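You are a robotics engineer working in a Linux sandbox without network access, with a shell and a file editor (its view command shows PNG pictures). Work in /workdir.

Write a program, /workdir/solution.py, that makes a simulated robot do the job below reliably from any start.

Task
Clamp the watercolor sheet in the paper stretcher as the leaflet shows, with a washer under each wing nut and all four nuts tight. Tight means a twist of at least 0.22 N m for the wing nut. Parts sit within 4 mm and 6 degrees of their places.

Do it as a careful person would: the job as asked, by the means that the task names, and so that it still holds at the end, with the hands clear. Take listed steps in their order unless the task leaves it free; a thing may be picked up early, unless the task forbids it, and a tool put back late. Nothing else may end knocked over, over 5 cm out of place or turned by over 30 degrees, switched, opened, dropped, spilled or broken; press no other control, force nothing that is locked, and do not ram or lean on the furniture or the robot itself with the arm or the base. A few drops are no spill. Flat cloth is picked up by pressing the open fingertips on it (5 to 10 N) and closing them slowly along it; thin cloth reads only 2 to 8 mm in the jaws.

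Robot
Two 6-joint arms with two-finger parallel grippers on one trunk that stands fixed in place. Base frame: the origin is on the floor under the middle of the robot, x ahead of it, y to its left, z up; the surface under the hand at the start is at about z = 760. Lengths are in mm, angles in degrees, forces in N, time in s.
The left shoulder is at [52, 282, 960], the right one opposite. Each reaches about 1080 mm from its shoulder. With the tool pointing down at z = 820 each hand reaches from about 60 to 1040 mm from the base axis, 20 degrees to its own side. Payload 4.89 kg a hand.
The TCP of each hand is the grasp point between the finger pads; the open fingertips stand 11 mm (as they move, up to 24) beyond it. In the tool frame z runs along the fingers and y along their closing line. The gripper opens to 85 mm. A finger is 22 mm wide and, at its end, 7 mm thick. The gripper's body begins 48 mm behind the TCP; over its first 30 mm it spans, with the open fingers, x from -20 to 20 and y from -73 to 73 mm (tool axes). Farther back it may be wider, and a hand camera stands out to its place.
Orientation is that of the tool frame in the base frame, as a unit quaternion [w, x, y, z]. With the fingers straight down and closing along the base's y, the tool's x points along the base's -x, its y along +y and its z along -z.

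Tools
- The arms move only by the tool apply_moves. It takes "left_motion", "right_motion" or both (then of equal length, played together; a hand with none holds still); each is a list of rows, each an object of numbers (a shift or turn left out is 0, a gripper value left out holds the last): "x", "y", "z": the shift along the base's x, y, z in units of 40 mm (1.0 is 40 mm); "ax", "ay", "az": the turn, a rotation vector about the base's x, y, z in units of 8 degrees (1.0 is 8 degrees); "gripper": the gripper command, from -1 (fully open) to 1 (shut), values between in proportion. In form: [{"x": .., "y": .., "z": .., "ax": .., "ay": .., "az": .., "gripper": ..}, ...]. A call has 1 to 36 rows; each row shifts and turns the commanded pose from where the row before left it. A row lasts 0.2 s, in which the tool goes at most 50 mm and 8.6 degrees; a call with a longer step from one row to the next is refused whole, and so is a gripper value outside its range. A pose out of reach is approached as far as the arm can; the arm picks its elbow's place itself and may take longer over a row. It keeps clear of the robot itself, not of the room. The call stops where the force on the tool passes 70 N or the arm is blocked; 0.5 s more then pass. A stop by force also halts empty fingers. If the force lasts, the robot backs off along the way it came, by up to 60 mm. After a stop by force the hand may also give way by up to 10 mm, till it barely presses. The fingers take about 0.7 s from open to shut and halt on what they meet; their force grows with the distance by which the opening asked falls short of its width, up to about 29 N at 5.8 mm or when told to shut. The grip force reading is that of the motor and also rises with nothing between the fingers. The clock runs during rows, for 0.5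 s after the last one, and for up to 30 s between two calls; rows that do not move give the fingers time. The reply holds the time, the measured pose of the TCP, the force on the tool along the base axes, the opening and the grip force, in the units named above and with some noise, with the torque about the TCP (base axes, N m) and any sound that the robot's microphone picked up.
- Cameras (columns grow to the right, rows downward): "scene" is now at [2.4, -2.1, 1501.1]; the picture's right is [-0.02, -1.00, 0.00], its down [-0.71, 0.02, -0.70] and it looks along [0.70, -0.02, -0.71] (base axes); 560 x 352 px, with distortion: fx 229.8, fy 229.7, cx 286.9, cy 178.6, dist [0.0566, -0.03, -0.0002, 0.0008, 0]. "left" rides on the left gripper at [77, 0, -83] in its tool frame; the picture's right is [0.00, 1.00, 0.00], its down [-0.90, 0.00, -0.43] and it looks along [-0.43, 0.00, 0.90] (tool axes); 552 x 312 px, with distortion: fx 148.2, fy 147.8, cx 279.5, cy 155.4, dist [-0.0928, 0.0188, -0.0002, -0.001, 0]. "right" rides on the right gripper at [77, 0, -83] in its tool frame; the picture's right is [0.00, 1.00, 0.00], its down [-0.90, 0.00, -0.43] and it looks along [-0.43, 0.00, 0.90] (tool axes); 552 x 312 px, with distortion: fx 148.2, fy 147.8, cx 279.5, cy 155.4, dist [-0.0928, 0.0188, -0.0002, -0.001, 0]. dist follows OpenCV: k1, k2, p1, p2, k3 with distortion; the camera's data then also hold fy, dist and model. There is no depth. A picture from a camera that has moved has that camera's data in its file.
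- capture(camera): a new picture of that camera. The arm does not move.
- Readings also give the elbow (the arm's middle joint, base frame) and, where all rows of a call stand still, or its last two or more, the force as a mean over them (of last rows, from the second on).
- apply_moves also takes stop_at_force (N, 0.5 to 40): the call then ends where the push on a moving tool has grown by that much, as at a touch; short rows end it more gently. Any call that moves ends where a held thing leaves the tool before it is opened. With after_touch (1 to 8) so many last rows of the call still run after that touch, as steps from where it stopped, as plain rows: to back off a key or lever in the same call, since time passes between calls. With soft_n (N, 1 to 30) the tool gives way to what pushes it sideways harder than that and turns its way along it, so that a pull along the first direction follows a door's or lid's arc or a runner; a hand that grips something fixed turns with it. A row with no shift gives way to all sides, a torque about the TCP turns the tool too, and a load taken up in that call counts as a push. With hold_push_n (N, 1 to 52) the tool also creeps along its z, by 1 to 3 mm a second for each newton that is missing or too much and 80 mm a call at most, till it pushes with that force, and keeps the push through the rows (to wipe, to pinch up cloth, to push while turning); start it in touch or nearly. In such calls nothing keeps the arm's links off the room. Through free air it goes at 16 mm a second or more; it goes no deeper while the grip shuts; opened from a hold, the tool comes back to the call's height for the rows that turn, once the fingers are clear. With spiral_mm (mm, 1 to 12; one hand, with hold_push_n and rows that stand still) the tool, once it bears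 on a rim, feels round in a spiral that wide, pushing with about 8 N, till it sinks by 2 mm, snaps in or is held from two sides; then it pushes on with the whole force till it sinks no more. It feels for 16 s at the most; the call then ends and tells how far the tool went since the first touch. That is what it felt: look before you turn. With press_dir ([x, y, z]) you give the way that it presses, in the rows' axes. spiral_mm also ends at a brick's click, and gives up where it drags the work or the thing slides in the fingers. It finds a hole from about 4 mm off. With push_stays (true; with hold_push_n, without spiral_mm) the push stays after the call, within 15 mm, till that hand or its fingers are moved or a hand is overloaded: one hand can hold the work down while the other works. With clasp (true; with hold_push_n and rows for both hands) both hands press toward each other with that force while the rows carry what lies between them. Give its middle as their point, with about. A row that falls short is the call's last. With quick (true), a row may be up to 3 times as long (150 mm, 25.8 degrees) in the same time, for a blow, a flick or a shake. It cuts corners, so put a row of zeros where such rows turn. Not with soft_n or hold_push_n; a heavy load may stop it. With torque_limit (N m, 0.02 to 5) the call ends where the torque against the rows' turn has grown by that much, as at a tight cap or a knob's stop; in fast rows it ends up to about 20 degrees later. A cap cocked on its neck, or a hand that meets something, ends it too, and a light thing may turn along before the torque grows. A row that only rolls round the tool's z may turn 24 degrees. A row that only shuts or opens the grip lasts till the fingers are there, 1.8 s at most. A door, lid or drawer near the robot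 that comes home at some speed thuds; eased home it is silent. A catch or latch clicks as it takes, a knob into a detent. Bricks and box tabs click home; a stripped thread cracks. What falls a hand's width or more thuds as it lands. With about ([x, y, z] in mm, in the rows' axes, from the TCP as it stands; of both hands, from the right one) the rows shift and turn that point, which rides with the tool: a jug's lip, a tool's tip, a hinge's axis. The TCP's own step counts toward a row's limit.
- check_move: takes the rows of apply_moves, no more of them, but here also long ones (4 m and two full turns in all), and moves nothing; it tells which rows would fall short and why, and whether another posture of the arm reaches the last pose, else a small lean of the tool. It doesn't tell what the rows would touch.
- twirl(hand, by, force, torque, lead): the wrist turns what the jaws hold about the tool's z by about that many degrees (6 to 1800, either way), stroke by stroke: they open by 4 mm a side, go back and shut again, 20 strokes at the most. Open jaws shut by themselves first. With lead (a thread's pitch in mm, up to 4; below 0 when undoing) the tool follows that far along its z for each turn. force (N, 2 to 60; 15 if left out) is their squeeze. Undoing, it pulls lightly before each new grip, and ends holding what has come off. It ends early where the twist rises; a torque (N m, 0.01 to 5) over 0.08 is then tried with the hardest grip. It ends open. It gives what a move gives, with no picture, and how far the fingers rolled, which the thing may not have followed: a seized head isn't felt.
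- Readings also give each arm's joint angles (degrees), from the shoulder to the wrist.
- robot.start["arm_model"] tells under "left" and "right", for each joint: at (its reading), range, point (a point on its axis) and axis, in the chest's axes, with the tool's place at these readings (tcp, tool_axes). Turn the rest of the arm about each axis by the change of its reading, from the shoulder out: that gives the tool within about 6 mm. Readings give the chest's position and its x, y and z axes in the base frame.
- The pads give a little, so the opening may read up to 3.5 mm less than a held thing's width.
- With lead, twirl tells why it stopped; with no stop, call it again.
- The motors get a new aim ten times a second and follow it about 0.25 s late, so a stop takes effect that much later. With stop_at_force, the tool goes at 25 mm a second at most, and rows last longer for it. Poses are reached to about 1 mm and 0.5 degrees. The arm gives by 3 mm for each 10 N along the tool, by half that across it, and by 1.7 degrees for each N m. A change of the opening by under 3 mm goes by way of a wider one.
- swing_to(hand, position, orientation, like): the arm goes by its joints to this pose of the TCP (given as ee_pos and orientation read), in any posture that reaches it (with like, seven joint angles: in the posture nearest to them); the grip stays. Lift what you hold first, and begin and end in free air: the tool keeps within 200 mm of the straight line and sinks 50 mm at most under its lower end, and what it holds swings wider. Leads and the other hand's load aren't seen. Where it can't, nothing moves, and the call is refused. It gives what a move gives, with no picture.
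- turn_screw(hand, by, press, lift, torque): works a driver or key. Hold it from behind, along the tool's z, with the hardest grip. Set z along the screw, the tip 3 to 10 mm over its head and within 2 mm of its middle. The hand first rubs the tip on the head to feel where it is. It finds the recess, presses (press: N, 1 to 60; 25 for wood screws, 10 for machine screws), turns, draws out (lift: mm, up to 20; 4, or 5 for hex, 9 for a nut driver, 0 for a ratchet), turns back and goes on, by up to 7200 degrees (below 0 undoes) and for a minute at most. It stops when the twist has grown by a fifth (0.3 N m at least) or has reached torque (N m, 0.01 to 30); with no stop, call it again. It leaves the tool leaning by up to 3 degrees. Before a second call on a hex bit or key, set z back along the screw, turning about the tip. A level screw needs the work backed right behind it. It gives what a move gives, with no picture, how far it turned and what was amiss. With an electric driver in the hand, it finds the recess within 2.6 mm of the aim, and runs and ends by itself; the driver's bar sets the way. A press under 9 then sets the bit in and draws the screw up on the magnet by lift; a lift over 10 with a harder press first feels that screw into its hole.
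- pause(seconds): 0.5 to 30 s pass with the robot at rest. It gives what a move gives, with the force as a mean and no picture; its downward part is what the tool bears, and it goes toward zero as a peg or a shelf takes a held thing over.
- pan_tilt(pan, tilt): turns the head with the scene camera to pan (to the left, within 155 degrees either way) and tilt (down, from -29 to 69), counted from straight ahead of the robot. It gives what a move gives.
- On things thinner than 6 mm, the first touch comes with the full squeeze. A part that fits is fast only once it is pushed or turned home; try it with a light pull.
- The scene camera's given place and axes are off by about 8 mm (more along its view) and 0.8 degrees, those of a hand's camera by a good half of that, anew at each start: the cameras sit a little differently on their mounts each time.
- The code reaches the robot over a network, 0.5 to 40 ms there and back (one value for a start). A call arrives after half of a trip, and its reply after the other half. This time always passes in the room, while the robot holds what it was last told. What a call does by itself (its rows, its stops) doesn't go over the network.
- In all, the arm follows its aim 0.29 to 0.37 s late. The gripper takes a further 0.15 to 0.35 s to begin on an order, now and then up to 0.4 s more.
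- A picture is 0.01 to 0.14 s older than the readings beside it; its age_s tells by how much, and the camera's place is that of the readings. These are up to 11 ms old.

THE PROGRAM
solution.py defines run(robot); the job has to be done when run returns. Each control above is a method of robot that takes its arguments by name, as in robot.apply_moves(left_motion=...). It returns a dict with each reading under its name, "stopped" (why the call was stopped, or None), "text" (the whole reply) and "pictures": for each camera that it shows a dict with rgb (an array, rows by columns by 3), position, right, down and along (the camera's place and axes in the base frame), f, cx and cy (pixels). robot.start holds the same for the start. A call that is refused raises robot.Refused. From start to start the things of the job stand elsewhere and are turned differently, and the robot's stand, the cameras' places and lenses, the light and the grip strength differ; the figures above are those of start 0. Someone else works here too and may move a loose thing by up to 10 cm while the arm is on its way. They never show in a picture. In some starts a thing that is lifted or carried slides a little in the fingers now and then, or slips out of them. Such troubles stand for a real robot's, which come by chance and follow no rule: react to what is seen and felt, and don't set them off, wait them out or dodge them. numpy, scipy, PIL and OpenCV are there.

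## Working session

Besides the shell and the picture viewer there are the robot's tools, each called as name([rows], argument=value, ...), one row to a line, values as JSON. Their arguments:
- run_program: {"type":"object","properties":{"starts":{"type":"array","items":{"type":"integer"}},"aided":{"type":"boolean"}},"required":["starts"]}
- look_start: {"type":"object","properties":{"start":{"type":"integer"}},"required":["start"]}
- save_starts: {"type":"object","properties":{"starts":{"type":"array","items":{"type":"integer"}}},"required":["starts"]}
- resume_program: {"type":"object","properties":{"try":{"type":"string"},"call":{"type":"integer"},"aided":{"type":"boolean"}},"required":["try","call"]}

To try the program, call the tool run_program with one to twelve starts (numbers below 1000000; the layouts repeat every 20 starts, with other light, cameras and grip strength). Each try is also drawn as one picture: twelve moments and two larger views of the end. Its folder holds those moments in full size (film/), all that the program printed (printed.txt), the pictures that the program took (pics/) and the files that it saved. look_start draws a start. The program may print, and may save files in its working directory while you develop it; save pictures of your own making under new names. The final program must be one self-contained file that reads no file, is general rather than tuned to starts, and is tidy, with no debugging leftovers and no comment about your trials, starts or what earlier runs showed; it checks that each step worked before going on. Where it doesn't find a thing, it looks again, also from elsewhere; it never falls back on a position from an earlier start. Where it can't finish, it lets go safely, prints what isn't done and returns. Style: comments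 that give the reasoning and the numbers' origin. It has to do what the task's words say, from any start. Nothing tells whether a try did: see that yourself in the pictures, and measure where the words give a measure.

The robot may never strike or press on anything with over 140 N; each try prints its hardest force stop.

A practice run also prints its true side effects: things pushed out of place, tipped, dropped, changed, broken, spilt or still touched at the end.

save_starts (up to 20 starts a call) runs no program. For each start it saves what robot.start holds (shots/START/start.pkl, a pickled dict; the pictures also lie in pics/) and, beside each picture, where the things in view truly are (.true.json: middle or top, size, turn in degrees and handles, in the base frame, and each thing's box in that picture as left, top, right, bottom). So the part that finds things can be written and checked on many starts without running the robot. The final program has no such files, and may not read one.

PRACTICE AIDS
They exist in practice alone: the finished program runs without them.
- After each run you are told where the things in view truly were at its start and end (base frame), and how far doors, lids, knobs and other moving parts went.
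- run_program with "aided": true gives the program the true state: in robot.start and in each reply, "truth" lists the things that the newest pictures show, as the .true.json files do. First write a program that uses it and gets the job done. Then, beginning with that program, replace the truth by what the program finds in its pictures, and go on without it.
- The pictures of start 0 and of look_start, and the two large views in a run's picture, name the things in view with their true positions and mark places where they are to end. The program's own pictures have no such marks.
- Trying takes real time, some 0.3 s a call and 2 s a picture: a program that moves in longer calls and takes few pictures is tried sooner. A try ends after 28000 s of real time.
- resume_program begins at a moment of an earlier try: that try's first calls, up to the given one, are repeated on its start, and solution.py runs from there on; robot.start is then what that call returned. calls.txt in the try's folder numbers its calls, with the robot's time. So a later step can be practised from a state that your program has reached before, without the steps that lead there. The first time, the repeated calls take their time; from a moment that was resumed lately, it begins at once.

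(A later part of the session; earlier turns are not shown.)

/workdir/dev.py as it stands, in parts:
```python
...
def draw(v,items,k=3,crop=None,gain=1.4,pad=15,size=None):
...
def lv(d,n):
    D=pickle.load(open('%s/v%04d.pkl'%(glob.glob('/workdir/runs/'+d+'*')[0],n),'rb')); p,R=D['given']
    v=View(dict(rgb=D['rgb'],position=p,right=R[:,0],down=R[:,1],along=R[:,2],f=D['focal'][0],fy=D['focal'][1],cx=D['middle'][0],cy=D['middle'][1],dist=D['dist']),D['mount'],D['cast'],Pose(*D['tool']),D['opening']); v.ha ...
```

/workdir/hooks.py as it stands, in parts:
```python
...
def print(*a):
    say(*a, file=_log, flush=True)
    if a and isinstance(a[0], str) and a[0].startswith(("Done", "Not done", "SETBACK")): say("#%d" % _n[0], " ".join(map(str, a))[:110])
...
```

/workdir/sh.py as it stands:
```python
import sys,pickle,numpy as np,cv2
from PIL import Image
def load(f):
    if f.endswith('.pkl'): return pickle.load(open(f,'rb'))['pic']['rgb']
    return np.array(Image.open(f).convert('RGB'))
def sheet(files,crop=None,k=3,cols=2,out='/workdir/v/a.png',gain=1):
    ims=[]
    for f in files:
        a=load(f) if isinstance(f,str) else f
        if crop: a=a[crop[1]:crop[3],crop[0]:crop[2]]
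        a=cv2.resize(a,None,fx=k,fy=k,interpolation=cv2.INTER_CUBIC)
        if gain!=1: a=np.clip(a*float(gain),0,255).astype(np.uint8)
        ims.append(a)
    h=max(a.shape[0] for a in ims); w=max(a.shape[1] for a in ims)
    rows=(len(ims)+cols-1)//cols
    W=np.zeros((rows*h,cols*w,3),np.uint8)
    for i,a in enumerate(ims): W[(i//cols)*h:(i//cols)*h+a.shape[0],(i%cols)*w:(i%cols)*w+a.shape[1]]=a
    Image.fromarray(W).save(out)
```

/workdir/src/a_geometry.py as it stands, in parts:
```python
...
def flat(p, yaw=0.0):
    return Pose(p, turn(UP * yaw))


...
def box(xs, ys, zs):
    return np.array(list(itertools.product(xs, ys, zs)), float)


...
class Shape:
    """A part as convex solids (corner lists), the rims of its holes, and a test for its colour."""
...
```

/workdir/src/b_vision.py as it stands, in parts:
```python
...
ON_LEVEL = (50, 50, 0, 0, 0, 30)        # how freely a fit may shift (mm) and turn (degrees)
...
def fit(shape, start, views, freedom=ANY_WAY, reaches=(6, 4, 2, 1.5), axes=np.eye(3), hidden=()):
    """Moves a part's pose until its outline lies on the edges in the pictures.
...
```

```bash
cd /workdir && grep -h "torque_limit" runs/010*/log.txt | grep -i stop | head -3 | cut -c1-260; cat > t21.py <<'E'
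exec(open('dev.py').read())
zs=(20.8,34.8)
FRAME=Shape("frame","mahogany",[box((-105,105),(s*48,s*74),zs) for s in (1,-1)]+[box((s*79,s*105),(-74,74),zs) for s in (1,-1)])
ims=[]
for n in (401,409,411,420,422,434,447,459,461):
    v=lv('011_start70',n); out=[]
    for d in ((0,0,0),(3,-2,1),(-3,3,-1)):
        st=flat((612.5+d[0],61.7+d[1],760),1.5+d[2])
        p=fit(FRAME,st,[v],ON_LEVEL,(6,4,2,1.5)); out.append((p.p[:2],round(p.yaw,2),round(p.quality,2)))
    print(n,v.hand,out); ims.append(draw(v,[(FRAME,p)],2,crop=(130,0,430,240)))
sheet(ims[:6],k=1,cols=3)
E
python3 t21.py | sed 's/array//g'
```

```text
#267 t445 r n8 [642.5 213.8 834.9] yaw 22.4 lean 1.1 F [-1.2  1.8  0.1] T [ 0.08  0.07 -0.36] w 3.7 {'hold_push_n': 4, 'torque_limit': 0.3} stopped in row 5 (right hand): the torque grew by the amount asked; the commanded pose is now the measured one 
#269 t434 r n8 [536.5 -11.7 835.1] yaw 24.9 lean 4.0 F [0.1 0.7 0.6] T [ 0.03 -0.02 -0.31] w 3.7 {'hold_push_n': 4, 'torque_limit': 0.3} stopped in row 5 (right hand): the torque grew by the amount asked; the commanded pose is now the measured one 
#271 t446 r n8 [453.2 -11.5 834.4] yaw 20.1 lean 0.9 F [0.  0.4 1.1] T [ 0.03  0.03 -0.28] w 3.7 {'hold_push_n': 4, 'torque_limit': 0.3} stopped in row 5 (right hand): the torque grew by the amount asked; the commanded pose is now the measured one 
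401 left [(([612.81,  63.37]), 1.73, 0.68), (([612.81,  63.39]), 1.72, 0.69), (([612.8 ,  63.38]), 1.73, 0.69)]
409 left [(([612.45,  62.09]), 1.41, 0.56), (([612.46,  62.09]), 1.42, 0.56), (([612.47,  62.07]), 1.42, 0.55)]
411 left [(([612.99,  62.85]), 1.66, 0.67), (([612.99,  62.85]), 1.66, 0.66), (([612.99,  62.84]), 1.66, 0.67)]
420 left [(([612.93,  61.99]), 1.48, 0.54), (([612.94,  61.99]), 1.49, 0.54), (([612.94,  62.  ]), 1.49, 0.54)]
422 left [(([612.15,  62.1 ]), 1.42, 0.56), (([612.13,  62.09]), 1.41, 0.56), (([612.16,  62.1 ]), 1.44, 0.56)]
434 right [(([612.79,  61.3 ]), 1.49, 0.6), (([612.81,  61.27]), 1.54, 0.6), (([612.8,  61.3]), 1.52, 0.6)]
447 right [(([612.84,  61.85]), 1.22, 0.49), (([612.84,  61.85]), 1.22, 0.49), (([612.84,  61.85]), 1.22, 0.49)]
459 right [(([612.66,  61.23]), 1.46, 0.58), (([612.65,  61.22]), 1.47, 0.59), (([612.65,  61.22]), 1.47, 0.59)]
461 right [(([612.57,  62.34]), 1.38, 0.54), (([612.57,  62.34]), 1.38, 0.54), (([612.57,  62.34]), 1.38, 0.54)]
```

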